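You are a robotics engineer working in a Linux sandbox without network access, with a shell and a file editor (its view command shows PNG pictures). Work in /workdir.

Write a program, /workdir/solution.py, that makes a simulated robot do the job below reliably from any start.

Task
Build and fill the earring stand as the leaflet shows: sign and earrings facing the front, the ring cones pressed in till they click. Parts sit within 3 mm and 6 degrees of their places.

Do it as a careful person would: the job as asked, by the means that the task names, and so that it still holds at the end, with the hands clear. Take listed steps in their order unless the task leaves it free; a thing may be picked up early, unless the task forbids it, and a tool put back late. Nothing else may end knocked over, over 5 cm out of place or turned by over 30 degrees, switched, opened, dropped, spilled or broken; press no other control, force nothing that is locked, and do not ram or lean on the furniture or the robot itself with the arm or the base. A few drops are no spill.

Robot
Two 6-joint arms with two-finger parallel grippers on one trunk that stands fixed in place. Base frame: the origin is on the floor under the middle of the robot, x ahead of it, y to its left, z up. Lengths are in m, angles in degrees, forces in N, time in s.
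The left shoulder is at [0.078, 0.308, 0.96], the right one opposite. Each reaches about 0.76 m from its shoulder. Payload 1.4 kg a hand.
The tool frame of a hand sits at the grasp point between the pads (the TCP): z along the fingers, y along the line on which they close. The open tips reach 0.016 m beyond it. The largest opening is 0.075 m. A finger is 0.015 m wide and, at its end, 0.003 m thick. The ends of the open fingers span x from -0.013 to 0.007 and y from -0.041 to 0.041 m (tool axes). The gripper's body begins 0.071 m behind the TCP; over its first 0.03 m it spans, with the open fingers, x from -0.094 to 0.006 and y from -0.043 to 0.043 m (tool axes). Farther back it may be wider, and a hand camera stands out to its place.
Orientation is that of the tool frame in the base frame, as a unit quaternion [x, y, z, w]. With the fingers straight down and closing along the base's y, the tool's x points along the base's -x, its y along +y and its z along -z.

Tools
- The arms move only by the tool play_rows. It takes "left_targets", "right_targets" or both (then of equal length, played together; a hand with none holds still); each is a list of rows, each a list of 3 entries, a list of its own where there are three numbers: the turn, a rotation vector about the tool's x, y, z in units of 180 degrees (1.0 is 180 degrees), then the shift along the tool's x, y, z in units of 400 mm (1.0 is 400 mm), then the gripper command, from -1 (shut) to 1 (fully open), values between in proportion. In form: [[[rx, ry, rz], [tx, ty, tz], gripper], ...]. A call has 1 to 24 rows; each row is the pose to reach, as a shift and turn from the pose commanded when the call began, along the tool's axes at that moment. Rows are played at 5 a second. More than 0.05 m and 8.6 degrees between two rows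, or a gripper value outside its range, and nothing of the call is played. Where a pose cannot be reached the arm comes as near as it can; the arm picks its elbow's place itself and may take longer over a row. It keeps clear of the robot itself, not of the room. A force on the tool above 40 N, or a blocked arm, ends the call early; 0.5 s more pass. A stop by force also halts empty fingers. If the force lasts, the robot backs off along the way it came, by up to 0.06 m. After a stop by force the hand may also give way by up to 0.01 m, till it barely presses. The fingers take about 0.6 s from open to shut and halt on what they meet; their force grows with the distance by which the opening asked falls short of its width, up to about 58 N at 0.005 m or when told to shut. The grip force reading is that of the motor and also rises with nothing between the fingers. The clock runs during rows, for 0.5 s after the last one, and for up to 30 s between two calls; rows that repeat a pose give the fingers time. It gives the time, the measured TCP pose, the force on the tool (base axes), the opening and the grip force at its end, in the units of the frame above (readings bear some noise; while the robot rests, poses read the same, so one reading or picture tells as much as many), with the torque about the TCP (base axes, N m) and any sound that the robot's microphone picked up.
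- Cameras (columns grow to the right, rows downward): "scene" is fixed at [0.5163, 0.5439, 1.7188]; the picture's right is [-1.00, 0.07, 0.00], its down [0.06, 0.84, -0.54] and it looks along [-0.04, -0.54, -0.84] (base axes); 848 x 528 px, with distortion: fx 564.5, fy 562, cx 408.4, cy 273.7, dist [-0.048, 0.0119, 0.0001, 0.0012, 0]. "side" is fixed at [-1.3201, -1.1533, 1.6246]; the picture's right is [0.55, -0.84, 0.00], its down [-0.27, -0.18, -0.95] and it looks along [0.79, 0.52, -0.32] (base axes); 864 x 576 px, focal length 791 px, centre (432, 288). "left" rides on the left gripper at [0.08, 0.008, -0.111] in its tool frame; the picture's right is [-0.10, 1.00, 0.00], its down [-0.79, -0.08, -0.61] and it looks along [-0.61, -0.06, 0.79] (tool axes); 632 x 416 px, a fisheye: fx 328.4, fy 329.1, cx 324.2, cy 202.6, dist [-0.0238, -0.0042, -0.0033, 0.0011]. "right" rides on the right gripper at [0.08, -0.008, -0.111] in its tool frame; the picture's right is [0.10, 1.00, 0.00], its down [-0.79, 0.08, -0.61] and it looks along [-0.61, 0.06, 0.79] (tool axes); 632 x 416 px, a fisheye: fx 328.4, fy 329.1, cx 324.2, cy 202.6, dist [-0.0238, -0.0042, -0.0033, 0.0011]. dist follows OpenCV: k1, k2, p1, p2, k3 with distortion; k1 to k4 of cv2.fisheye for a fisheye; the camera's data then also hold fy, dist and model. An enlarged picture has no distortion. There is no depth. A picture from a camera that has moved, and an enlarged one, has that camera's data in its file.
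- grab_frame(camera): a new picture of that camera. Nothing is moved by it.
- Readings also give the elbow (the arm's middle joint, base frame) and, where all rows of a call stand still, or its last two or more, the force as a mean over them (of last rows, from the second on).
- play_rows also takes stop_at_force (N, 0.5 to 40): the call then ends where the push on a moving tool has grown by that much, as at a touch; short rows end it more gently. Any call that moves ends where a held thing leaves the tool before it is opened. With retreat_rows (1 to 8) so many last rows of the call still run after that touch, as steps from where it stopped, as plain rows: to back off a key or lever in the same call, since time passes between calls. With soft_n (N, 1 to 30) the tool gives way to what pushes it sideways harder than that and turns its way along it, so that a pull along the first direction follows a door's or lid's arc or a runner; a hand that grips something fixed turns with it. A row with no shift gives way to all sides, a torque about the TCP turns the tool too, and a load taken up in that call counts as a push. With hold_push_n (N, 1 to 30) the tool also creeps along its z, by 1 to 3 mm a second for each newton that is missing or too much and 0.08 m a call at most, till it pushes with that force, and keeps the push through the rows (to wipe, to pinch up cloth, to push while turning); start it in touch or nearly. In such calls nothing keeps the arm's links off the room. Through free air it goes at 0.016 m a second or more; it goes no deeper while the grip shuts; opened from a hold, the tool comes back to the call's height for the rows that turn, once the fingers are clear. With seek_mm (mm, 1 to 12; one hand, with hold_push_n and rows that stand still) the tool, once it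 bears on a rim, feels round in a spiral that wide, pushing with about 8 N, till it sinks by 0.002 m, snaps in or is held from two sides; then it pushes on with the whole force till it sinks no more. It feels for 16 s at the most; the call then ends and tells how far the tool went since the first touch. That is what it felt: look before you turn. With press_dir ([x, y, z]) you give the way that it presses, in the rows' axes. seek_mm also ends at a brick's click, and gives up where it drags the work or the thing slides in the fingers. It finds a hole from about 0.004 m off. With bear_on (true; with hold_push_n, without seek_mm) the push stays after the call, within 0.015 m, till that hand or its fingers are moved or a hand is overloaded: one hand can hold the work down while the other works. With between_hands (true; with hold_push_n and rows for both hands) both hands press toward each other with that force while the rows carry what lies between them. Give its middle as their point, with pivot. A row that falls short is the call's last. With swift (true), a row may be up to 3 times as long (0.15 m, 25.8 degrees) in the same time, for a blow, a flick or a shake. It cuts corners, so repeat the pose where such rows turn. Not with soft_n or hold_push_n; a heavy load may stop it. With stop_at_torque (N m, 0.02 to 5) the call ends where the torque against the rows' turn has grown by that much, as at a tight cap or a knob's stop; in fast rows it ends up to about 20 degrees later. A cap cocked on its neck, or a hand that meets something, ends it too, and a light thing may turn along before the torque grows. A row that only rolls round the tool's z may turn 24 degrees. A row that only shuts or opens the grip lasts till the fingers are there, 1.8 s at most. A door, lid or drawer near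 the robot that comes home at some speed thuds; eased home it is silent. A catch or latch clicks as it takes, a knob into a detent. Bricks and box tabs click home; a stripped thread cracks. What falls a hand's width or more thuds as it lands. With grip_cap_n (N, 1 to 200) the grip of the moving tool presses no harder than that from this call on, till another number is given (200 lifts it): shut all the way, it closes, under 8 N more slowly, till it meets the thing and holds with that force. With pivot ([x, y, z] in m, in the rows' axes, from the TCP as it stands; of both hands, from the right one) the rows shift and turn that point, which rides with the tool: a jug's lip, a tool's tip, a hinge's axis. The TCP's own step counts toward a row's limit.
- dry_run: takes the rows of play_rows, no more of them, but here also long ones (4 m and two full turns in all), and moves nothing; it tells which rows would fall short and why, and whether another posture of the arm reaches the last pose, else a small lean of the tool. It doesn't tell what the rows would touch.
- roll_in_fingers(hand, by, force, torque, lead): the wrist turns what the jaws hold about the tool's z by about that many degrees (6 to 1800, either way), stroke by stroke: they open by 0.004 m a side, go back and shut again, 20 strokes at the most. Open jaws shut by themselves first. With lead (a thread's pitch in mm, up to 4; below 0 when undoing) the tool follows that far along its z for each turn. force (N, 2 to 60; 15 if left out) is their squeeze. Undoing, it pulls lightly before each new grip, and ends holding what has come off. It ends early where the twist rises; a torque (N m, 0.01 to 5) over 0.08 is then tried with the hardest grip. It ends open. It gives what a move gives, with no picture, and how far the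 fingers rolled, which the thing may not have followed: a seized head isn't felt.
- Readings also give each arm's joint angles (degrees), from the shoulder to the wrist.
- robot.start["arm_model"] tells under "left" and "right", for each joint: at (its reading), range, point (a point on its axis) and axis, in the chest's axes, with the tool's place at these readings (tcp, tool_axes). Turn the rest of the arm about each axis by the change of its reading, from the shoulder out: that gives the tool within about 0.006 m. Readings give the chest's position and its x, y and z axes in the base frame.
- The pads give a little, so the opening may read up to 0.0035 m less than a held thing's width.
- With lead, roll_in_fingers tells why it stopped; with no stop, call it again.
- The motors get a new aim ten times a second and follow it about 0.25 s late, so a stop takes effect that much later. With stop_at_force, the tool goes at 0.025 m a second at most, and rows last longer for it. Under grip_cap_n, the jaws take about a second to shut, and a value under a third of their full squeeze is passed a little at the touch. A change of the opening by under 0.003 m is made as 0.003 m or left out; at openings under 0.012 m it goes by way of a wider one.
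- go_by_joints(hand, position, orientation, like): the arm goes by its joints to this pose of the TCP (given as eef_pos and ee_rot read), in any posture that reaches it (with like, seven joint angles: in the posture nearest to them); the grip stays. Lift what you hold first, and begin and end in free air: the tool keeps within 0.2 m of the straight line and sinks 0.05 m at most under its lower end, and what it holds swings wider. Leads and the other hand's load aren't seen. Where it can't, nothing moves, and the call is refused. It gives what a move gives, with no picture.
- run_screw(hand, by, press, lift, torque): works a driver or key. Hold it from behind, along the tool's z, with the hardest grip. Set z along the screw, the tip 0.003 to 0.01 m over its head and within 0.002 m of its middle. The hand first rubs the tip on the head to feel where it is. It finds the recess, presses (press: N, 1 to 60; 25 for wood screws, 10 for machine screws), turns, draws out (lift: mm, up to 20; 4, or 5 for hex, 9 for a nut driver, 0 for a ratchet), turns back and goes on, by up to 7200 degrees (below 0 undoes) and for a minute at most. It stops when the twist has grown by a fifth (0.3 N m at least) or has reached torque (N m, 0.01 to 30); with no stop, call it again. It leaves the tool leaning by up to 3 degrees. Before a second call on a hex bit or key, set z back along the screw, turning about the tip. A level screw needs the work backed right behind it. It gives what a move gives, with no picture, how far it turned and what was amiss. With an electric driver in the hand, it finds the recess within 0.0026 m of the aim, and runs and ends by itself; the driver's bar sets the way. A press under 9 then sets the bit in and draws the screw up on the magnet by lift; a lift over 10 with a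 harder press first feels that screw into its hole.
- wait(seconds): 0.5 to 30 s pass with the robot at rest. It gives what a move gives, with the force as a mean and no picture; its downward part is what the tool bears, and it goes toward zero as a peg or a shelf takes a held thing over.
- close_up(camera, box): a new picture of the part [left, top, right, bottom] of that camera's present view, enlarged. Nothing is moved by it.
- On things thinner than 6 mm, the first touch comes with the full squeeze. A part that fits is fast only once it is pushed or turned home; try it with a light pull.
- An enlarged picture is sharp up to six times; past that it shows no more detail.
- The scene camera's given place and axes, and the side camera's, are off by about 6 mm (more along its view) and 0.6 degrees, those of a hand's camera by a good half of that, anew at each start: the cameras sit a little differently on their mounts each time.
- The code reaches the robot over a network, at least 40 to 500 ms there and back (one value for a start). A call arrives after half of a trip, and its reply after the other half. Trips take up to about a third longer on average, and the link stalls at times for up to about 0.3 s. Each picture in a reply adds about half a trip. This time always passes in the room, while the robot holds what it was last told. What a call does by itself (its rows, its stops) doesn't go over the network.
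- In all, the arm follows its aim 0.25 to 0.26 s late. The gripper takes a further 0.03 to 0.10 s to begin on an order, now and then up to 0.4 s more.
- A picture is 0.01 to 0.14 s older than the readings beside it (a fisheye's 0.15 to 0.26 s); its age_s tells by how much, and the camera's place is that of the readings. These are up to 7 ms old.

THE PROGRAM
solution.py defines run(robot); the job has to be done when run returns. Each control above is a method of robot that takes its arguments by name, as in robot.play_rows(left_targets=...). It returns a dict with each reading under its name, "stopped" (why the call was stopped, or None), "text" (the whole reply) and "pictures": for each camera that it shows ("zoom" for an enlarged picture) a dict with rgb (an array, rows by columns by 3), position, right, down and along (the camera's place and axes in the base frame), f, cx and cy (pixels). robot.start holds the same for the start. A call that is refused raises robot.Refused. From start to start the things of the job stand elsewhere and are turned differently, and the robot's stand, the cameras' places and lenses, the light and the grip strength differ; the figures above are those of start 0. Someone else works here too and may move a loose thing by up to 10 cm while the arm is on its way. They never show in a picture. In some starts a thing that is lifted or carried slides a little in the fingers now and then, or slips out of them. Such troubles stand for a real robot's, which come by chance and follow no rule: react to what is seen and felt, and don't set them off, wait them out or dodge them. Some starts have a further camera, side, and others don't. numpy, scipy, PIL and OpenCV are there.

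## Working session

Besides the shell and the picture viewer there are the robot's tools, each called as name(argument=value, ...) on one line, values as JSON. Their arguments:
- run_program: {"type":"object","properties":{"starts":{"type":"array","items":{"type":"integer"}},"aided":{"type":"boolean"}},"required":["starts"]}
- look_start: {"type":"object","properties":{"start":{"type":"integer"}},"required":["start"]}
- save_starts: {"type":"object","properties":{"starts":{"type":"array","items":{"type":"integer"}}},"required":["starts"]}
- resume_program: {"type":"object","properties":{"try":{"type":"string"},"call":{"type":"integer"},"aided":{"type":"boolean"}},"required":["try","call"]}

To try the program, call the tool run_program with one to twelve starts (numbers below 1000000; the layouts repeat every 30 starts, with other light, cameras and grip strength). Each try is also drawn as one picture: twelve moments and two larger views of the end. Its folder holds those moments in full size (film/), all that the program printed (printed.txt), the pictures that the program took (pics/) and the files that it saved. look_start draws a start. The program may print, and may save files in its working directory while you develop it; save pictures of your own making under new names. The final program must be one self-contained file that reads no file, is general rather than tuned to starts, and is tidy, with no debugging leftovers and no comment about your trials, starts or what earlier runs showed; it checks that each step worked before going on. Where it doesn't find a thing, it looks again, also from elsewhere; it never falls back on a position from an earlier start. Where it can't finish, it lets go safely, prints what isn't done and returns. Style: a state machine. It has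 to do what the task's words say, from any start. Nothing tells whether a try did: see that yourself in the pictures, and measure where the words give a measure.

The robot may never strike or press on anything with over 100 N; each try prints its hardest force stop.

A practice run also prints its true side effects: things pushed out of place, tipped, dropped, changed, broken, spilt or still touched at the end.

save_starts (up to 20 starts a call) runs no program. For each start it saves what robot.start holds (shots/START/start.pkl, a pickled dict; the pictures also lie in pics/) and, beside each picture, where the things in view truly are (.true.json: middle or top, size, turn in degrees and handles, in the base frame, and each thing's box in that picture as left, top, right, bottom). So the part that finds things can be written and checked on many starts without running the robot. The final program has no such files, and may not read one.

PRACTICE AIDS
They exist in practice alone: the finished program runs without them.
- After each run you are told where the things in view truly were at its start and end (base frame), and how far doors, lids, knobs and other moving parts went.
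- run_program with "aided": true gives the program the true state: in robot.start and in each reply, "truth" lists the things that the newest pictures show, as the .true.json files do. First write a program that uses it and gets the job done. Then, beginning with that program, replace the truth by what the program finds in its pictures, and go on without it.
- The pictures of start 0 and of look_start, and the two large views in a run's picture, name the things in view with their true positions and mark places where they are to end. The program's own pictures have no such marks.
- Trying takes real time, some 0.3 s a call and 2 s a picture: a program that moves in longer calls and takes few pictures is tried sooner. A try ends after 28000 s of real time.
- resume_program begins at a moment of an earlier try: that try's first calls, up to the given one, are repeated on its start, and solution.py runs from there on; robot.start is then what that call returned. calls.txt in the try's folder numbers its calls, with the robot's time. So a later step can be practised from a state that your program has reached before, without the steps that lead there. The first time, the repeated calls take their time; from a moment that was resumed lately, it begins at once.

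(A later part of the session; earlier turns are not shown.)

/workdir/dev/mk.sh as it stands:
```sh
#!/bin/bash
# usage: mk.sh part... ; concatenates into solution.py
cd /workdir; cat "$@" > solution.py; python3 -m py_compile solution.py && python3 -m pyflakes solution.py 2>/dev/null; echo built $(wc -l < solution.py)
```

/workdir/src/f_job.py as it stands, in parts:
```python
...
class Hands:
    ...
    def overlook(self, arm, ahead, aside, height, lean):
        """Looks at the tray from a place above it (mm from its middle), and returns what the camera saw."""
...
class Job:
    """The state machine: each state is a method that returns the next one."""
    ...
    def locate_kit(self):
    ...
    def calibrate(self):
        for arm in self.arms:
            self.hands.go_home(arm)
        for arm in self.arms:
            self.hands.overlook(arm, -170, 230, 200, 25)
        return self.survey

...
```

run_program(starts=[36,33], aided=true)

```text
start 36: the program ran to its end; ended at 1514 s after 819 calls; force stops 0; side effects: none; picture: runs/023_start36/film.png
truly, at the start (base frame, m): stepped cheek middle [0.538, 0.29, 0.843], turned -90.0 degrees; stepped cheek middle [0.538, 0.345, 0.843], turned -90.0 degrees; slotted card rail middle [0.328, 0.362, 0.763], turned 84.0 degrees; slotted card rail middle [0.375, 0.1, 0.763], turned -90.0 degrees; slotted card rail middle [0.398, -0.217, 0.763], turned 69.0 degrees; earring sign middle [0.525, 0.455, 0.777], turned 0.0 degrees; red earring card middle [0.472, -0.239, 0.783], turned -90.0 degrees; blue earring card middle [0.472, -0.167, 0.783], turned -90.0 degrees; green earring card middle [0.472, -0.095, 0.783], turned -90.0 degrees; green earring card middle [0.527, -0.095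, 0.783], turned -90.0 degrees; red earring card middle [0.527, -0.239, 0.783], turned -90.0 degrees; blue earring card middle [0.527, -0.167, 0.783], turned -90.0 degrees; blue earring card middle [0.582, -0.167, 0.783], turned -90.0 degrees; green earring card middle [0.582, -0.095, 0.783], turned -90.0 degrees; red earring card middle [0.582, -0.239, 0.783], turned -90.0 degrees; ring cone middle [0.505, 0.4, 0.787], turned -90.0 degrees
truly, at the end (base frame, m): stepped cheek middle [0.448, -0.018, 0.847], turned -89.0 degrees; stepped cheek middle [0.445, 0.178, 0.847], turned -89.0 degrees; slotted card rail middle [0.394, 0.078, 0.794], turned -89.0 degrees; slotted card rail middle [0.47, 0.081, 0.85], turned -89.0 degrees; slotted card rail middle [0.431, 0.08, 0.822], turned 91.0 degrees; earring sign middle [0.502, 0.082, 0.928], turned -89.0 degrees; red earring card middle [0.467, 0.018, 0.878], turned -89.0 degrees; blue earring card middle [0.465, 0.143, 0.878], turned -89.0 degrees; green earring card middle [0.466, 0.081, 0.878], turned -89.0 degrees; green earring card middle [0.427, 0.142, 0.85], turned -89.0 degrees; red earring card middle [0.428, 0.079, 0.85], turned -89.0 degrees; blue earring card middle [0.429, 0.018, 0.85], turned -89.0 degrees; blue earring card middle [0.393, 0.078, 0.822], turned -89.0 degrees; green earring card middle [0.394, 0.016, 0.822], turned -89.0 degrees; red earring card middle [0.392, 0.14, 0.822], turned -89.0 degrees; ring cone middle [0.355, -0.007, 0.792], turned -89.0 degrees
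the rail is not where it was
the rail lies otherwise than it did
The earring stand is built and filled.

start 33: the program ran to its end; ended at 445 s after 240 calls; force stops 0; side effects: none; picture: runs/023_start33/film.png
truly, at the start (base frame, m): stepped cheek middle [0.538, 0.24, 0.843], turned -90.0 degrees; stepped cheek middle [0.538, 0.295, 0.843], turned -90.0 degrees; slotted card rail middle [0.37, 0.315, 0.763], turned -90.0 degrees; slotted card rail middle [0.375, 0.05, 0.763], turned -90.0 degrees; slotted card rail middle [0.407, -0.276, 0.763], turned 107.0 degrees; earring sign middle [0.525, 0.405, 0.777], turned 0.0 degrees; red earring card middle [0.472, -0.289, 0.783], turned -90.0 degrees; blue earring card middle [0.472, -0.217, 0.783], turned -90.0 degrees; green earring card middle [0.472, -0.145, 0.783], turned -90.0 degrees; green earring card middle [0.527, -0.145, 0.783], turned -90.0 degrees; red earring card middle [0.527, -0.289, 0.783], turned -90.0 degrees; blue earring card middle [0.527, -0.217, 0.783], turned -90.0 degrees; blue earring card middle [0.582, -0.217, 0.783], turned -90.0 degrees; green earring card middle [0.582, -0.145, 0.783], turned -90.0 degrees; red earring card middle [0.582, -0.289, 0.783], turned -90.0 degrees; ring cone middle [0.505, 0.35, 0.787], turned -90.0 degrees
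truly, at the end (base frame, m): stepped cheek middle [0.446, -0.066, 0.847], turned -88.0 degrees; stepped cheek middle [0.44, 0.13, 0.847], turned -88.0 degrees; slotted card rail middle [0.466, 0.033, 0.85], turned -88.0 degrees; slotted card rail middle [0.337, 0.301, 0.763], turned 90.0 degrees; slotted card rail middle [0.407, -0.276, 0.763], turned 107.0 degrees; earring sign middle [0.525, 0.405, 0.777], turned 0.0 degrees; red earring card middle [0.472, -0.289, 0.783], turned -90.0 degrees; blue earring card middle [0.472, -0.217, 0.783], turned -90.0 degrees; green earring card middle [0.472, -0.145, 0.783], turned -90.0 degrees; green earring card middle [0.527, -0.145, 0.783], turned -90.0 degrees; red earring card middle [0.527, -0.289, 0.783], turned -90.0 degrees; blue earring card middle [0.527, -0.217, 0.783], turned -90.0 degrees; blue earring card middle [0.582, -0.217, 0.783], turned -90.0 degrees; green earring card middle [0.582, -0.145, 0.783], turned -90.0 degrees; red earring card middle [0.582, -0.289, 0.783], turned -90.0 degrees; ring cone middle [0.505, 0.35, 0.787], turned -90.0 degrees
the rail lies otherwise than it did
the rail lies otherwise than it did
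no grip serves for the middle rail
no grip serves for the middle rail
no grip serves for the middle rail
```

```bash
cd /workdir; head -70 runs/023_start33/log.txt | cut -c1-170; echo ...; grep -v ' look' runs/023_start33/log.txt | sed -n '70,400p' | grep -n -E 'TROUBLE|=====|~found' | head -40
```

```text
[4]      look001 l 0.72/631 cam 10.9 4.2  0.2s
[8]      look002 r 0.70/534 cam 14.3 3.6  0.1s
[10]      look003 r 0.68/694 cam 7.1 0.9  0.1s
[12]      look004 r 0.69/524 cam 9.6 0.2  0.1s
[15]      look005 l 0.70/661 cam 5.6 0.8  0.2s
[17]      look006 l 0.75/579 cam 7.2 0.1  0.1s
[17]       ~review base 0.83 [540.  53. 762.] [0. 0. 0.] 
[17]       ~review sign 0.88 [535. 408. 776.] [ 0.  0. 90.] 
[17]       ~review cheek 0.63 [549. 243. 843.] [0. 0. 0.] 
[17]       ~review cheek 0.70 [549. 298. 843.] [0. 0. 0.] 
[17]       ~candidate  379.42 [387.  52. 762.] [-0. -1.  0.] 0.83/97 ev 42
[17]       ~candidate  379.42 [387.  52. 762.] [   1.   -0. -180.] 0.83/97 ev 42
[17]       ~candidate  363.17 [ 421. -273.  763.] [ 0. -1. 17.] 0.77/77 ev 29
[17]       ~candidate  363.17 [ 421. -273.  763.] [   2.    1. -163.] 0.77/77 ev 29
[17]       ~candidate  339.29 [394.  52. 765.] [-1.  6. -0.] 0.53/98 ev 12
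[17]       ~candidate  339.29 [394.  52. 765.] [ 10.   2. 180.] 0.53/98 ev 12
[17]       ~candidate  325.22 [387.  52. 757.] [-0. 90.  0.] 0.80/49 ev 20
[17]       ~candidate  325.22 [392.  52. 746.] [ 131.    1. -123.] 0.63/78 ev 18
[17]       ~candidate  260.23 [ 426. -275.  738.] [-14.  89.  13.] 0.64/49 ev 12
[17]       ~candidate  260.23 [ 423. -269.  756.] [ 118.   18. -118.] 0.32/9 ev -1
[17]       ~candidate  223.49 [389. -14. 752.] [-1. 89. -1.] 0.56/57 ev 9
[17]       ~candidate  223.49 [393.  -9. 741.] [ 129.   -0. -124.] 0.48/76 ev 6
[17]       ~candidate  258.34 [ 432. -247.  752.] [  26. -177.    2.] 0.63/47 ev 11
[17]       ~candidate  258.34 [ 432. -247.  752.] [176.  26.  -2.] 0.63/47 ev 11
[17]       ~candidate  241.02 [387.  52. 763.] [ -1. 179.  -0.] 0.73/78 ev 26
[17]       ~candidate  241.02 [387.  52. 763.] [180.   1.   1.] 0.73/78 ev 26
[17]       ~candidate  236.39 [ 415. -254.  767.] [-27. 177.   1.] 0.61/66 ev 14
[17]       ~candidate  236.39 [ 414. -253.  771.] [178.  26.   2.] 0.62/68 ev 15
[17]       ~candidate  362.48 [ 422. -274.  762.] [-0. -1. 17.] 0.79/99 ev 39
[17]       ~candidate  362.48 [ 422. -274.  762.] [   2.   -0. -163.] 0.79/99 ev 39
[17]       ~candidate  318.47 [ 423. -258.  770.] [ 0.  1. 18.] 0.56/102 ev 16
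[17]       ~candidate  318.47 [ 423. -258.  770.] [  -2.    0. -162.] 0.56/102 ev 16
[17]       ~candidate  290.07 [ 414. -276.  758.] [-1.  2. 17.] 0.49/82 ev 8
[17]       ~candidate  290.07 [ 414. -276.  758.] [  -3.   -1. -163.] 0.49/82 ev 8
[17]       ~candidate  264.27 [ 419. -275.  764.] [-13.  85.  14.] 0.45/86 ev 4
[17]       ~candidate  264.27 [ 423. -276.  758.] [ 122.   18. -114.] 0.47/88 ev 6
[17]       ~candidate  195.19 [ 430. -271.  764.] [-14.  89.  13.] 0.51/82 ev 9
[17]       ~candidate  195.19 [ 428. -272.  766.] [ 119.   16. -118.] 0.39/101 ev -1
[17]       ~candidate  181.64 [ 430. -336.  780.] [-13.  88.  13.] 0.33/84 ev -5
[17]       ~candidate  181.64 [ 447. -342.  749.] [ 119.   17. -117.] 0.30/85 ev -8
[17]       ~candidate  238.34 [ 422. -274.  762.] [-27. 177.  -0.] 0.69/80 ev 23
[17]       ~candidate  238.34 [ 422. -274.  762.] [178.  27.   2.] 0.69/80 ev 23
[17]       ~candidate  198.17 [ 329. -104.  761.] [ -1. 179.   0.] 0.36/72 ev -3
[17]       ~candidate  198.17 [ 329. -104.  760.] [180.   1.   2.] 0.36/72 ev -3
[17]       ~candidate  182.62 [ 405. -264.  774.] [  28. -178.   -1.] 0.42/83 ev 2
[17]       ~candidate  182.62 [ 408. -261.  765.] [-177.  -28.   -0.] 0.40/81 ev -0
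[17]       ~candidate  436.39 [380. 316. 763.] [ 1. -0.  1.] 0.85/89 ev 40
[17]       ~candidate  436.39 [380. 316. 763.] [   1.    1. -179.] 0.85/89 ev 40
[17]       ~candidate  432.92 [387.  52. 763.] [ 0. -1.  0.] 0.85/98 ev 44
[17]       ~candidate  432.92 [387.  52. 763.] [   1.    0. -180.] 0.85/98 ev 44
[17]       ~candidate  365.49 [383. 314. 778.] [-1.  5.  0.] 0.61/94 ev 20
[17]       ~candidate  365.49 [383. 314. 778.] [  -8.   -2. -180.] 0.61/94 ev 20
[17]       ~candidate  334.87 [386.  52. 762.] [-1. 90. -0.] 0.82/49 ev 21
[17]       ~candidate  334.87 [392.  51. 747.] [ 134.   -1. -118.] 0.62/101 ev 22
[17]       ~candidate  319.06 [379. 316. 760.] [ 0. 90.  1.] 0.77/49 ev 18
[17]       ~candidate  319.06 [386. 319. 744.] [-134.   -3.  119.] 0.61/97 ev 20
[17]       ~candidate  238.08 [384.  -3. 768.] [-1. 90.  0.] 0.41/77 ev 0
[17]       ~candidate  238.08 [392. -14. 749.] [ 132.   -2. -120.] 0.44/92 ev 4
[17]       ~candidate  287.31 [388.  52. 762.] [ -1. 179.  -0.] 0.75/78 ev 27
[17]       ~candidate  287.31 [388.  52. 762.] [180.   1.   1.] 0.75/78 ev 27
[17]       ~candidate  281.52 [381. 316. 762.] [ -1. 180.   1.] 0.75/76 ev 26
[17]       ~candidate  281.52 [381. 316. 762.] [-179.   -1.   -1.] 0.75/76 ev 26
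[17]       ~candidate  213.16 [392. 328. 763.] [ -0. 176.  -0.] 0.57/60 ev 10
[17]       ~candidate  213.16 [392. 328. 763.] [180.   0.   7.] 0.57/60 ev 10
[17]       ~candidate  444.81 [380. 317. 763.] [ 0. -1.  0.] 0.85/99 ev 45
[17]       ~candidate  444.81 [380. 317. 763.] [   1.    1. -180.] 0.85/99 ev 45
[17]       ~candidate  368.82 [389. 330. 768.] [ 1. -6.  1.] 0.61/103 ev 21
[17]       ~candidate  368.82 [389. 330. 769.] [  10.    1. -179.] 0.61/103 ev 21
[17]       ~candidate  328.66 [496. 453. 747.] [-1. -0. 90.] 0.59/59 ev 11
[17]       ~candidate  328.66 [496. 453. 747.] [  0.  -1. -90.] 0.59/59 ev 11
...
8:[17]       ~found rail 44.73 [380. 317. 763.] [   1.    1. -180.] 
9:[17]       ~found rail 44.73 [380. 317. 763.] [ 0. -1.  0.] 
10:[17]       ~found rail 44.12 [387.  52. 763.] [   1.    0. -180.] 
11:[17]    ===== park rail left [ 0.    0.34 -0.94] [347.5 301.5 752. ] [ 0.  0. 21.]
22:[44]    ===== draw_base base left [ 0.42  0.   -0.91] [430.7  27.1 771. ] [-10.  113.2   8. ]
30:[75]    ===== fit_in cheek left [ 0.67  0.   -0.74] [389.6 -67.4 771. ] [64.  0. 36.]
38:[115]    ===== fit_in cheek left [ 0.67  0.   -0.74] [382.  129.2 771.1] [64.  0. 36.]
47:[159]    ===== fit_in rail left [ 0.   -0.5  -0.87] [479.1  35.1 838.1] [ 0. 20. 21.]
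54:[163]    TROUBLE the rail lies otherwise than it did [0. 0. 0.] [0. 0. 0.]
55:[163]    ===== fit_in rail left [ 0.   -0.34 -0.94] [479.1  35.1 838.1] [ 0. 20. 21.]
71:[211]    ===== fit_in rail left [ 0.   -0.34 -0.94] [441.2  33.9 809.8] [ 0.  0. 21.]
78:[216]    TROUBLE the rail lies otherwise than it did [0. 0. 0.] [0. 0. 0.]
79:[216]    TROUBLE no grip serves for the middle rail [0. 0. 0.] [0. 0. 0.]
90:[228]    TROUBLE no grip serves for the middle rail [0. 0. 0.] [0. 0. 0.]
101:[240]    TROUBLE no grip serves for the middle rail [0. 0. 0.] [0. 0. 0.]
```

View /workdir/runs/023_start36/film.png

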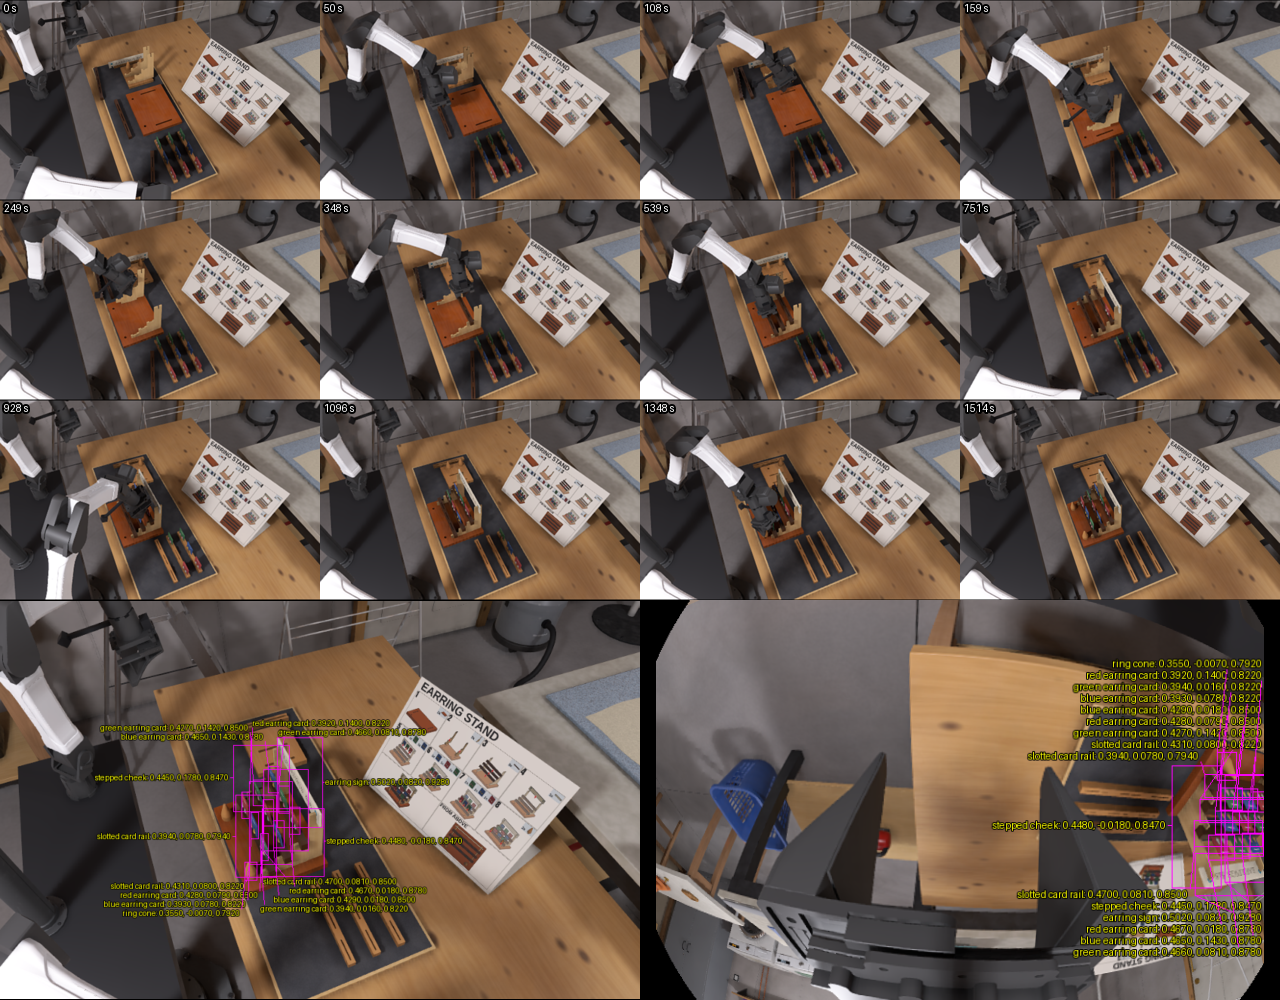

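```bash
cd /workdir; grep -v -E '~cand|~review' runs/023_start36/log.txt | sed -n '1,75p' | cut -c1-200; echo; grep -v -E '~cand|~review| look|hover' runs/023_start36/log.txt | sed -n '28,200p' | cut -c1-220
```

```text
[4]      look001 l 0.66/598 cam 13.2 2.3  0.2s
[8]      look002 r 0.68/540 cam 15.0 3.4  0.1s
[10]      look003 r 0.68/672 cam 6.1 0.6  0.1s
[12]      look004 r 0.66/520 cam 5.6 1.1  0.1s
[15]      look005 l 0.62/636 cam 6.0 1.2  0.2s
[17]      look006 l 0.66/572 cam 6.9 0.5  0.1s
[17]       ~found rail 39.33 [ 397. -207.  762.] [ -0.  -1. -21.] 
[17]       ~found rail 39.33 [ 397. -207.  762.] [ -1.   0. 159.] 
[17]       ~found rail 38.85 [373. 110. 763.] [ 0. -1.  0.] 
[17]    ===== park rail left [ 0.   -0.34 -0.94] [364.6 360.  751.6] [ 0.  0. 21.]
[20]      look007 l 0.74/777 cam 9.3 1.4 rail 0.78/302 moved 1.1 0.1 0.2s
[23]      look008 l 0.74/761 cam 0.7 0.1 rail 0.79/365 moved 0.3 0.0 0.2s
[23]    hover [-0.  -0.5  2.4] [ 0.1 -0.3 -0.2]
[25]    grip 15.1 [-0.1 -0.2  0.6] [ 0.1 -0.1 -0.1]
[28]      look009 l 0.73/708 cam 1.7 0.4 rail 0.76/304 moved 1.2 0.1 0.2s
[30]      look010 l 0.68/394 cam 5.2 0.6 rail 0.75/99 moved 0.1 0.0 0.4s
[32]      look011 l 0.68/355 cam 1.4 0.2 rail 0.76/99 moved 0.0 0.1 0.4s
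[32]    hover [1.4 0.9 0.4] [ 0.1 -0.1  0.3]
[39]      look012 l 0.70/690 cam 0.7 0.2 rail 0.79/380 moved 0.8 0.3 0.5s
[39]    ===== draw_base base left [ 0.42  0.   -0.91] [419.7  85.3 770.6] [-10.  113.2   8. ]
[43]      look013 l 0.70/809 cam 6.0 0.8 base 0.85/244 moved 0.6 0.3 0.7s
[46]      look014 l 0.70/775 cam 1.2 0.1 base 0.81/284 moved 0.3 0.1 0.6s
[46]    hover [-1.6 -1.1  0.3] [ 0.1  0.3 -0.1]
[49]      look015 l 0.70/755 cam 0.9 0.2 base 0.81/275 moved 0.2 0.0 0.7s
[49]    hover [ 1.6  0.1 -1. ] [-0.3 -0.2 -0.1]
[52]      look016 l 0.70/767 cam 0.9 0.1 base 0.82/276 moved 0.0 0.0 0.7s
[52]    hover [-0.8  0.4  1. ] [ 0.5 -0.   0.1]
[54]    grip 23.1 [-1.6  0.2 -0.6] [ 0.1  0.5 -0. ]
[70]      look017 l 0.68/595 cam 1.8 0.4 base 0.79/154 moved 4.6 1.0 0.6s
[70]    base [3.7 5.  0. ] [0.  0.  1.1]
[70]    ===== fit_in cheek left [ 0.67  0.   -0.74] [376.8  -8.8 770.6] [64.  0. 36.]
[73]      look018 l 0.69/822 cam 5.9 0.8 cheek 0.69/225 moved 0.4 0.2 0.7s
[76]      look019 l 0.66/943 cam 1.9 0.3 cheek 0.70/319 moved 0.3 0.3 0.7s
[76]    hover [ 0.4 -0.3  1.2] [-0.4  0.1 -0.2]
[78]    grip 5.3 [-0.8  0.3 -0.8] [-0.3 -0.2 -0.2]
[81]      look020 l 0.68/889 cam 0.9 0.2 cheek 0.73/279 moved 1.6 2.1 0.7s
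[84]      look021 l 0.74/1259 cam 6.3 0.4 cheek 0.75/279 moved 0.1 0.1 base 0.85/200 moved 0.6 0.1 0.3s
[87]      look022 l 0.73/1223 cam 1.9 0.2 cheek 0.76/279 moved 0.1 0.1 base 0.80/207 moved 0.2 0.2 0.3s
[87]    hover [-3.9  1.7 -4.3] [ 0.5  0.4 -0.1]
[90]      look023 l 0.74/1229 cam 0.3 0.1 cheek 0.75/279 moved 0.1 0.1 base 0.87/214 moved 0.1 0.1 0.3s
[90]    hover [ 0.9 -0.5  0.3] [-0.2  0.1  0.1]
[105]      look024 l 0.71/1142 cam 1.1 0.1 cheek 0.76/230 moved 0.1 0.1 base 0.77/212 moved 0.1 0.1 0.8s
[105]    [-7.3 -3.4  8.1] [-6.1 -0.9  7.6] [-6.2 -0.3  7.1] [-6.   0.2  7. ] [-5.6 -1.   7.2] [-3.5 -0.8  7.7] [ 1.9 -0.9  6.3] [ 2.4 -0.6  6.2] [ 1.8 -0.9  3.3] [ 1.  -1.8  2.9]
      pressed [ 2.3 -0.8  2. ] [ 0.  -0.8 -0.2]
[110]      look025 l 0.73/1301 cam 1.8 0.3 base 0.78/527 moved 0.3 0.1 cheek 0.80/330 moved 0.1 0.5 0.3s
[110]    sits right cheek [-0.1  0.   0.1] [-0.5 -0.2 -0. ]
[110]    ===== fit_in cheek left [ 0.67  0.   -0.74] [371.4 186.6 771.1] [64.  0. 36.]
[114]      look026 l 0.69/716 cam 1.7 0.3 cheek 0.70/325 moved 0.4 0.4 0.7s
[117]      look027 l 0.66/785 cam 1.1 0.2 cheek 0.66/323 moved 0.2 0.7 0.7s
[117]    hover [3.5 1.7 2.5] [-0.3 -0.3 -0.2]
[120]      look028 l 0.66/797 cam 1.0 0.2 cheek 0.68/325 moved 0.1 0.1 0.6s
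[120]    hover [ 0.  -0.1 -0.3] [ 0.   0.2 -0.1]
[122]    grip 5.4 [-0.7 -0.6  0.4] [ 0.3 -0.6 -0.2]
[125]      look029 l 0.68/787 cam 0.9 0.3 cheek 0.69/281 moved 1.3 1.6 0.6s
[128]      look030 l 0.72/1048 cam 1.1 0.6 cheek 0.73/285 moved 0.1 0.1 base 0.79/316 moved 0.4 0.2 cheek 0.70/121 moved 0.2 0.5 0.7s
[131]      look031 l 0.72/971 cam 1.1 0.3 cheek 0.74/285 moved 0.0 0.1 base 0.77/312 moved 0.3 0.1 cheek 0.71/117 moved 0.2 0.1 0.8s
[131]    hover [-4.5 -0.2 -2.7] [-0.2  0.4 -0.4]
[134]      look032 l 0.72/950 cam 0.9 0.1 cheek 0.74/285 moved 0.0 0.1 base 0.78/313 moved 0.0 0.1 cheek 0.72/118 moved 0.1 0.1 0.7s
[134]    hover [ 0.3  1.2 -0.2] [ 0.4 -0.1  0.5]
[149]      look033 l 0.74/835 cam 1.7 0.5 cheek 0.77/234 moved 0.4 0.3 base 0.78/289 moved 0.2 0.3 cheek 0.78/96 moved 0.3 0.2 0.2s
[149]    [-10.2  -1.8   7.7] [-9.1  0.4  7.4] [-8.8  1.4  7.2] [-8.3  1.9  7.1] [-7.8  2.1  6.8] [-6.3  0.6  7.4] [1.3 0.8 6.7] [2.3 2.1 6.5] [2.2 0.6 3.6] [ 1.4 -0.5  2.8]
      pressed [1.9 0.1 2.9] [-0.3 -0.5 -0. ]
[154]      look034 l 0.69/958 cam 1.2 0.1 base 0.73/620 moved 0.2 0.2 cheek 0.72/116 moved 0.2 0.5 cheek 0.74/324 moved 0.3 0.2 0.7s
[154]    sits left cheek [ 0.2 -0.   0.1] [ 0.  -0.2 -0.1]
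[154]    ===== fit_in rail left [ 0.   -0.34 -0.94] [467.1  91.6 838.1] [ 0. 20. 21.]
[158]      look035 l 0.69/670 cam 0.7 0.3 rail 0.81/304 moved 0.3 0.1 0.6s
[161]      look036 l 0.72/643 cam 0.9 0.3 rail 0.82/372 moved 0.4 0.1 0.2s
[161]    hover [ 3.1 -0.1  1.9] [-0.2 -0.6 -0.1]
[164]      look037 l 0.72/641 cam 0.8 0.3 rail 0.80/372 moved 0.4 0.1 0.6s
[164]    hover [-0.1  1.4 -0. ] [ 0.2 -0.1  0. ]
[166]    grip 15.1 [ 0.1 -0.  -1.3] [ 0.1 -0.2 -0.2]
[169]      look038 l 0.71/516 cam 1.3 0.1 rail 0.80/268 moved 1.0 0.2 0.5s
[173]      look039 l 0.75/934 cam 3.5 0.7 rail 0.82/233 moved 0.2 0.0 base 0.76/338 moved 0.5 0.2 cheek 0.78/138 moved 0.1 0.4 cheek 0.81/58 moved 0.1 0.4 0.3s
[176]      look040 l 0.76/972 cam 0.9 0.1 rail 0.82/266 moved 0.1 0.1 base 0.76/420 moved 0.1 0.2 cheek 0.77/94 moved 0.2 0.6 cheek 0.80/186 moved 0.1 0.2 0.2s
[176]    hover [-0.5  0.2 -1.8] [0.  0.  0.2]

[240]    sits middle rail [-0.4  0.4 -0. ] [ 0.  -0.1 -0.1]
[240]    ===== fit_in rail right [ 0.    0.34 -0.94] [392.   89.8 782.2] [ 0.  0. 21.]
[244]    TROUBLE the rail is not where it was [0. 0. 0.] [0. 0. 0.]
[255]       ~found rail 28.14 [326. 371. 766.] [ -6.  -0. 174.] 
[255]    sits right cheek [-0.4  0.3 -0.1] [-0.3  0.3  0.1]
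[255]    sits left cheek [-0.3  0.5 -0.3] [ 0.8 -0.3  0.2]
[255]    sits top rail [-0.2  0.1 -0.5] [-0.1  0.4 -0.1]
[255]    sits middle rail [-0.4  0.4 -0. ] [ 0.  -0.1 -0.1]
[255]    ===== fit_in rail left [ 0.   -0.34 -0.94] [392.   89.8 782.2] [ 0.  0. 21.]
[258]    TROUBLE the rail lies otherwise than it did [0. 0. 0.] [0. 0. 0.]
[258]    ===== fit_in rail left [ 0.   -0.34 -0.94] [392.   89.8 782.2] [ 0.  0. 21.]
[269]    grip 15.1 [-0.2 -0.1 -0. ] [-0.  -0.1 -0.1]
[296]    [ 3.3 -2.6  9.7] [ 2.8 -3.1  9.9] [ 0.8 -2.9  8.9] [-4.7 -1.7  4.6] [-3.4 -1.8 -0.2] [-1.2  1.  -0.9] [-1.2  1.4 -1.3] [-1.1  0.  -0.9]
      pressed [-0.6  0.2 -0.3] [-0.2  0.4 -0.2]
[301]    sits bottom rail [-0.7  0.6 -0.2] [-0.1 -0.1 -0.2]
[301]    ===== fit_in sign left [ 0.   -0.83 -0.56] [500.8  93.2 905.8] [ 0.  0. 36.]
[316]    grip 4.1 [-3.7  0.1  0.3] [ 0.1  0.3 -0.1]
[355]    [ 3.  -5.5 29.5] [ 1.8 -6.6 29.4] [-0.5 -6.6 28.9] [-8.5 -1.3 18.1] [-2.1 -4.8 11.3] [-0.4 -1.2 11.2] [-0.1  2.4 11. ] [-0.3  7.6 10.5] [-0.3 10.6 10.3] [-0.1 13.  10. ] [-0.1 14.9 10.1] [-0.8 19.8  4.7] [-0.3 2
      pressed [-0.2  0.4  0.2] [-0.2  0.3 -0. ]
[360]    sits sign [ 0.   0.8 -0.2] [-0.2 -0.2 -0.2]
[360]    ===== fit_in card right [ 0.67  0.   -0.74] [468.3  29.3 848.9] [-4.  0. 47.]
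[376]    grip 43.3 [-0.9 -1.  -2.3] [0.  0.2 0. ]
[400]    [-3.4 -0.3 10.7] [-2.9 -0.4 10.6] [ 1.   0.1 10.1] [ 1.9 -0.8  7.3] [ 0.4 -0.1  0. ] [-0.4  0.7  0. ]
      pressed [ 0.  -0.4  0.2] [0.  0.5 0.7]
[405]    sits red card of the top row [ 0.4 -0.4  0.3] [-0.   0.1  0. ]
[405]    ===== fit_in card left [ 0.67  0.   -0.74] [468.2  90.9 848.9] [-4.  0. 47.]
[419]    grip 43.5 [-0.9  0.1 -1.3] [-0.1  0.  -0.2]
[445]    [-3.9 -0.5 10.8] [-2.7  0.4 11.1] [-0.5  0.7 10.2] [0.3 1.6 5.1] [0.6 1.  0.2] [ 0.5  0.2 -0.2]
      pressed [0.4 0.4 0.1] [-0.1 -0.9  0.2]
[450]    sits green card of the top row [-0.1  0.4  0.1] [ 0.1 -0.   0. ]
[450]    ===== fit_in card left [ 0.85  0.   -0.53] [466.8 153.9 849.1] [-4.  0. 47.]
[458]    grip 43.5 [-0.3 -0.7 -1. ] [-0.  -0.  -0.1]
[479]    [-4.3 -0.1  7.6] [-2.6  1.   4.3] [-2.2  1.4  2. ] [-1.3  1.5  0.5] [ 2.5 -0.6  0.6] [ 2.3 -0.4  0.5]
      pressed [2.5 0.3 0.2] [-0.1 -0.2  0.2]
[484]    sits blue card of the top row [-0.4  0.4  0. ] [-0. -0. -0.]
[484]    ===== fit_in card right [ 0.67  0.   -0.74] [431.   27.9 822. ] [-4.  0. 47.]
[493]    grip 43.5 [-0.4  0.4 -2.3] [0.  0.  0.1]
[513]    [-2.4 -0.7 10.7] [-1.6 -1.  10.4] [ 0.3 -1.5  4.3] [ 0.7 -1.4  0.4] [ 1.1 -0.4 -0.4] [ 0.9 -0.1 -0.3]
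      pressed [ 0.9 -0.3  0.1] [0.1 0.1 0.3]
[518]    sits blue card of the middle row [-0.9 -0.3 -0.1] [-0.2 -0.2  0. ]
[518]    ===== fit_in card right [ 0.67  0.   -0.74] [429.1  90.3 821.7] [-4.  0. 47.]
[527]    grip 43.5 [-1.4  0.6 -1. ] [0.2 0.1 0.3]
[548]    [-2.5  0.2 10.7] [-2.   0.1 10.9] [1.  0.6 9.2] [1.3 0.4 9. ] [ 0.2 -0.   0.7] [-0.8  0.3  0.7]
      pressed [ 0.4 -0.5  0.3] [-0.   0.3  0.1]
[553]    sits red card of the middle row [-0.7 -0.4  0.4] [ 0.1 -0.   0. ]
[553]    ===== fit_in card left [ 0.85  0.   -0.53] [428.3 152.1 820.7] [-4.  0. 47.]
[564]    grip 43.5 [-0.3  0.9 -1.2] [-0.1 -0.1  0.1]
[588]    [-2.7 -1.3 10.5] [-2.8 -1.2 10.3] [-2.3 -0.6  9.4] [-0.8  0.2  8. ] [-1.7 -1.2  0.8] [-1.5 -1.1  0.5]
      pressed [0.3 0.6 0.3] [-0.3 -0.3 -0.2]
[593]    sits green card of the middle row [-0.3  0.5  0.1] [ 0. -0. -0.]
[593]    ===== fit_in card right [ 0.67  0.   -0.74] [392.7  27.1 793.3] [-4.  0. 47.]
[606]    grip 43.5 [-0.4 -0.8 -1.9] [ 0.2 -0.2  0.3]
[627]    [-1.9 -0.3 10.8] [-1.1 -0.7 11. ] [ 0.5 -1.6  8.6] [ 2.1 -1.5  6. ] [ 1.8 -1.6  0.2] [ 0.8 -0.3  0. ]
      pressed [ 1.3 -0.4 -0.2] [ 0.1 -0.2  0.4]
[632]    sits green card of the bottom row [-0.8 -0.1  0.4] [-0.1 -0.1  0.1]
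[632]    ===== fit_in card right [ 0.67  0.   -0.74] [391.8  88.9 793. ] [-4.  0. 47.]
[641]    grip 43.5 [ 0.3 -0.3 -3.9] [0.  0.4 0.1]
[662]    [-3.2  0.1 10.9] [-2.1 -0.3 10.9] [-0.  -0.5 10. ] [ 0.9 -1.6  5.9] [ 0.6 -0.8  0.2] [-0.  -0.6  0. ]
      pressed [-0.1 -0.7  0.3] [ 0.  -0.5 -0.1]
[667]    sits blue card of the bottom row [-1.5 -0.5  0. ] [ 0.1 -0.3  0. ]
[667]    ===== fit_in card right [ 0.77  0.   -0.64] [390.4 150.2 792.7] [-4.  0. 47.]
[676]    grip 43.5 [1.5 0.7 0.2] [ 0.3 -0.4  0.2]
[697]    [-2.6  1.2 10.4] [-1.7  0.7 10.1] [ 0.1  0.7 10.2] [ 2.3 -1.4  4.2] [ 2.3 -0.5 -0.3] [ 1.2  0.1 -0.5]
      pressed [ 0.3 -0.8  0.5] [ 0.4 -2.1  0.7]
[702]    sits red card of the bottom row [-2.2 -0.9  0.2] [ 0.1 -0.3  0.1]
[702]    ===== fit_in ring cone left [ 0.29 -0.5  -0.82] [354.    2.  770.7] [ 0.  0. 20.]
[715]    grip 24.3 [-1.7  1.8  1.1] [ 0.1 -0.3 -0.1]
[751]    [-3.6 -0.3  9.5] [-2.6  0.6  9.4] [2.3 1.7 9.2] [3.  2.2 9.4] [ 1.9 -1.4  9.2] [ 0.2 -3.4  0.8]
      pressed [ 0.3 -1.5  0.6] [-1.4 -0.6 -0.8]
[752]    press 8  [-2.3 -0.8 -1.2] [-0.5  0.1 -0.7]
[753]    press 11  [-2.6 -0.5 -1.9] [-0.6  0.1 -0.5]
[754]    press 14  [-4.4  0.6 -3.2] [-0.4  0.5 -0.6]
[755]    press 18 snap [-5.1  0.9 -4.4] [ 0.   0.6 -0.7]
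[761]    sits right ring cone [-0.7  0.4 -0.4] [-0.1  0.   0. ]
[761]    ===== fit_in ring cone left [ 0.35  0.61 -0.71] [349.3 173.2 770.9] [ 0.  0. 20.]
[770]    grip 24.3 [-1.9  0.1 -2.4] [-0.1  0.1 -0.3]
[797]    [-4.   0.4 10.1] [-2.6  0.2  9.9] [1.4 1.8 7.9] [2.4 2.1 7.5] [0.2 0.8 0.5] [-0.7  0.5 -0.1]
      pressed [1.  3.  0.1] [0.2 0.1 0.2]
[798]    press 8  [-0.6  0.9 -0.9] [-0.2  0.   0.4]
[799]    press 11  [-0.1  0.3 -1.6] [-0.5  0.1  0.3]
[800]    press 14  [-0.4 -0.6 -2.1] [-0.4  0.   0.5]
[801]    press 18 snap [-0.9 -0.3 -3.7] [-0.5  0.1  0.5]
[807]    sits left ring cone [-0.8  0.5 -0.6] [-0.1 -0.2  0. ]
[818]    sits right cheek [-0.3  0.5  0.4] [-0.3 -0.2 -0.1]
[818]    sits left cheek [-0.3 -0.1 -0.5] [-0.5 -0.1 -0.2]
[818]    sits top rail [ 0.8  1.1 -0.3] [-0.2 -2.5 -0.4]
[818]    sits middle rail [ 0.7  0.9 -0.1] [-0.1 -2.8 -0.1]
[818]    sits bottom rail [ 0.6  0.4 -0.6] [-0.3  1.8 -0.1]
[818]    sits sign [ 0.   0.8 -0.2] [-0.2 -0.2 -0.2]
[818]    sits red card of the top row [ 0.4 -0.4  0.3] [-0.   0.1  0. ]
[818]    sits green card of the top row [-0.1  0.4  0.1] [ 0.1 -0.   0. ]
[818]    sits blue card of the top row [-0.4  0.4  0. ] [-0. -0. -0.]
[818]    sits blue card of the middle row [-0.9 -0.3 -0.1] [-0.2 -0.2  0. ]
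[818]    sits red card of the middle row [-0.7 -0.4  0.4] [ 0.1 -0.   0. ]
[818]    sits green card of the middle row [-0.3  0.5  0.1] [ 0. -0. -0.]
[818]    sits green card of the bottom row [-0.8 -0.1  0.4] [-0.1 -0.1  0.1]
[818]    sits blue card of the bottom row [-1.5 -0.5  0. ] [ 0.1 -0.3  0. ]
[818]    sits red card of the bottom row [-2.2 -0.9  0.2] [ 0.1 -0.3  0.1]
[818]    sits right ring cone [-0.7  0.4 -0.4] [-0.1  0.   0. ]
[818]    sits left ring cone [-0.8  0.5 -0.6] [-0.1 -0.2  0. ]
[819] END []
[819] ['red', 'blue', 'green', 'red', 'blue', 'green', 'red', 'blue', 'green']
```

```bash
cd /workdir; cat dev/lay.py | head -30; python3 - <<'EOF'
import json,glob,numpy as np
for s in range(30):
    T={}
    for f in glob.glob(f'shots/{s}/pics/*.true.json'):
        d=json.load(open(f))
        for t in (d if isinstance(d,list) else d.get('things',d)):
            k=t['name']; c=t.get('centre') or t.get('middle')
            T[(k,tuple(np.round(c,3)))]=t
    sign=[k for k in T if 'sign' in k[0]]
    o=np.array(sign[0][1])+[0.002,-0.355,0]; o[2]=0.752
    print(s,o[:2].round(3),' | '.join('%s y%.0f%s'%(((np.array(k[1])-o)*1000).round().astype(int).tolist(),t['yaw'],' t%s'%t['tilt'] if t.get('tilt') else '') for k,t in T.items() if 'rail' in k[0]))
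EOF
```

```text
import json,glob,numpy as np,cv2
from PIL import Image
ims=[]
for n in range(30):
    th={}
    for f in sorted(glob.glob(f'shots/{n}/pics/*.true.json')):
        d=json.load(open(f)); d=d if isinstance(d,list) else d.get('things',d)
        for t in d: th[(t['name'],tuple(t.get('centre',t.get('middle',[0,0,0]))))]=t
    th=list(th.values())
    if n==0: print([t for t in th if 'rail' in t['name']][0], [t for t in th if 'card' in t['name'] and 'rail' not in t['name']][0],[t for t in th if 'cheek' in t['name']][0],[t for t in th if 'cone' in t['name']][0])
    sg=[t for t in th if t['name']=='earring sign']
    o=np.array(sg[0]['centre'][:2])-[0,.355]
    im=np.full((150,300,3),255,np.uint8)
    P=lambda x,y:(int(150-y*250),int(70-x*250))
    for a,b,c in (((-.207,-.4),(.122,.4),(0,0,0)),((-.095,-.125),(.095,.125),(200,0,0)),((-.062,.17),(.073,.326),(0,150,0)),((-.117,.352),(.113,.358),(0,150,0)),((-.061,-.37),(.065,-.165),(0,0,200))): cv2.rectangle(im,P(*a),P(*b),c,1)
    for t in th:
        if 'rail' in t['name']:
            c=np.array(t['centre'][:2])-o; a=np.radians(t['yaw']); d=np.array([np.cos(a),np.sin(a)])*.113
            tl=t.get('tilt',0) or 0
            cv2.line(im,P(*(c-d)),P(*(c+d)),(255,0,255) if tl>45 else (255,128,0) if tl>1 else (0,0,0),4)
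    cv2.putText(im,'%d (%.3f,%.2f)'%(n,*o),(2,12),0,.45,(0,0,0)); cv2.rectangle(im,(0,0),(299,149),(180,180,180)); ims.append(im)
Image.fromarray(np.vstack([np.hstack(ims[i:i+5]) for i in range(0,30,5)])).save('/tmp/a.png')
0 [ 0.527 -0.05 ] [-157, 265, 11] y-90 | [-152, 0, 11] y-90 | [-142, -265, 11] y-90
1 [0.527 0.   ] [-199, 7, 11] y-90 | [-152, 0, 11] y-90 | [-142, -265, 11] y-90
2 [0.527 0.1  ] [-157, 265, 11] y-90 | [-179, 18, 11] y105 | [-146, -335, 11] y-102
3 [0.527 0.05 ] [-157, 265, 11] y-90 | [-152, 0, 11] y-90 | [-120, -326, 11] y107
4 [ 0.427 -0.05 ] [-202, 293, 11] y74 | [-152, 0, 11] y-90 | [-148, -287, 11] y85
5 [ 0.527 -0.1  ] [-157, 265, 11] y-90 | [-152, 0, 11] y-90 | [-142, -265, 11] y-90
6 [0.527 0.1  ] [-199, 262, 11] y84 | [-152, 0, 11] y-90 | [-129, -317, 11] y69
7 [ 0.527 -0.1  ] [15, 394, 11] y1 | [-152, 0, 11] y-90 | [-113, -324, 11] y78
8 [0.527 0.   ] [-157, 265, 11] y-90 | [-152, 0, 11] y-90 | [-130, -282, 11] y-79
9 [ 0.427 -0.05 ] [-182, 300, 11] y105 | [-152, 0, 11] y-90 | [-27, -432, -1] y8
10 [0.527 0.1  ] [-233, 252, -4] y-90 t90 | [-175, -34, 11] y-90 | [-142, -265, 11] y-90
11 [0.527 0.   ] [-187, 315, 11] y-114 | [-152, 0, 11] y-90 | [-142, -265, 11] y-90
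12 [0.527 0.   ] [-158, 240, 11] y-134 | [-152, 0, 11] y-90 | [-142, -265, 11] y-90
13 [0.527 0.05 ] [-177, 268, 11] y110 | [-152, 0, 11] y-90 | [-142, -265, 11] y-90
14 [0.527 0.1  ] [-195, 300, 11] y-95 | [-168, 13, 11] y104 | [-148, -293, 11] y85
15 [0.527 0.05 ] [-157, 265, 11] y-90 | [-152, 0, 11] y-90 | [-101, -414, 10] y95 t5
16 [ 0.527 -0.05 ] [-157, 265, 11] y-90 | [-152, 0, 11] y-90 | [-107, -326, 11] y-78
17 [0.527 0.   ] [-201, 102, 11] y-92 | [-152, 0, 11] y-90 | [-142, -265, 11] y-90
18 [ 0.477 -0.05 ] [-157, 265, 11] y-90 | [-175, -59, 11] y85 | [5, -434, -4] y-9 t90
19 [0.527 0.1  ] [-200, 240, 11] y-83 | [-152, 0, 11] y-90 | [-120, -324, 11] y-72
20 [ 0.527 -0.1  ] [-157, 265, 11] y-90 | [-173, -50, 11] y-118 | [-97, -402, 11] y98 t6
21 [0.527 0.   ] [-157, 265, 11] y-90 | [-152, 0, 11] y-90 | [-122, -426, -4] y-175 t90
22 [ 0.527 -0.1  ] [-185, 257, 11] y93 | [-152, 0, 11] y-90 | [-142, -265, 11] y-90
23 [0.527 0.   ] [-138, 182, 11] y79 | [-157, -117, 11] y-107 | [-87, -414, 7] y-170 t18
24 [ 0.427 -0.05 ] [-157, 265, 11] y-90 | [-152, 0, 11] y-90 | [-5, -432, -1] y7
25 [0.527 0.   ] [-157, 265, 11] y-90 | [-152, 0, 11] y-90 | [-50, -415, 7] y-13 t15
26 [0.527 0.05 ] [-158, 338, 11] y92 | [-152, 0, 11] y-90 | [-142, -265, 11] y-90
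27 [ 0.477 -0.05 ] [-157, 265, 11] y-90 | [-165, -16, 11] y106 | [-83, -414, -1] y-178
28 [ 0.527 -0.05 ] [-190, 302, 11] y64 | [-177, -99, 11] y86 | [-130, -305, 11] y85
29 [0.527 0.   ] [-157, 265, 11] y-90 | [-152, 0, 11] y-90 | [-94, -425, -4] y4 t90
```

```bash
cd /workdir; cat > dev/e13.py <<'EOF'
def experiment(robot):
    job=Job(robot); job.locate_kit(); job.calibrate()
    sights = [job.hands.overlook(arm, -185, aside, 250, 0) for arm in job.arms[::-1] for aside in (110, 350)]
    for s in sights:
        for v in s.views: v.rgb=v.rgb.astype(np.uint8); v.tone=None
    pickle.dump(dict(sights=[([vars(v) for v in s.views],s.camera.frame) for s in sights],mounts=[a.mount for a in job.arms[::-1] for _ in (0,1)],tray=job.bench.tray.frame),open('survey.pkl','wb'))
EOF
dev/mk.sh $(cat dev/core) src/dev.py dev/e13.py
```

```text
built 1701
```

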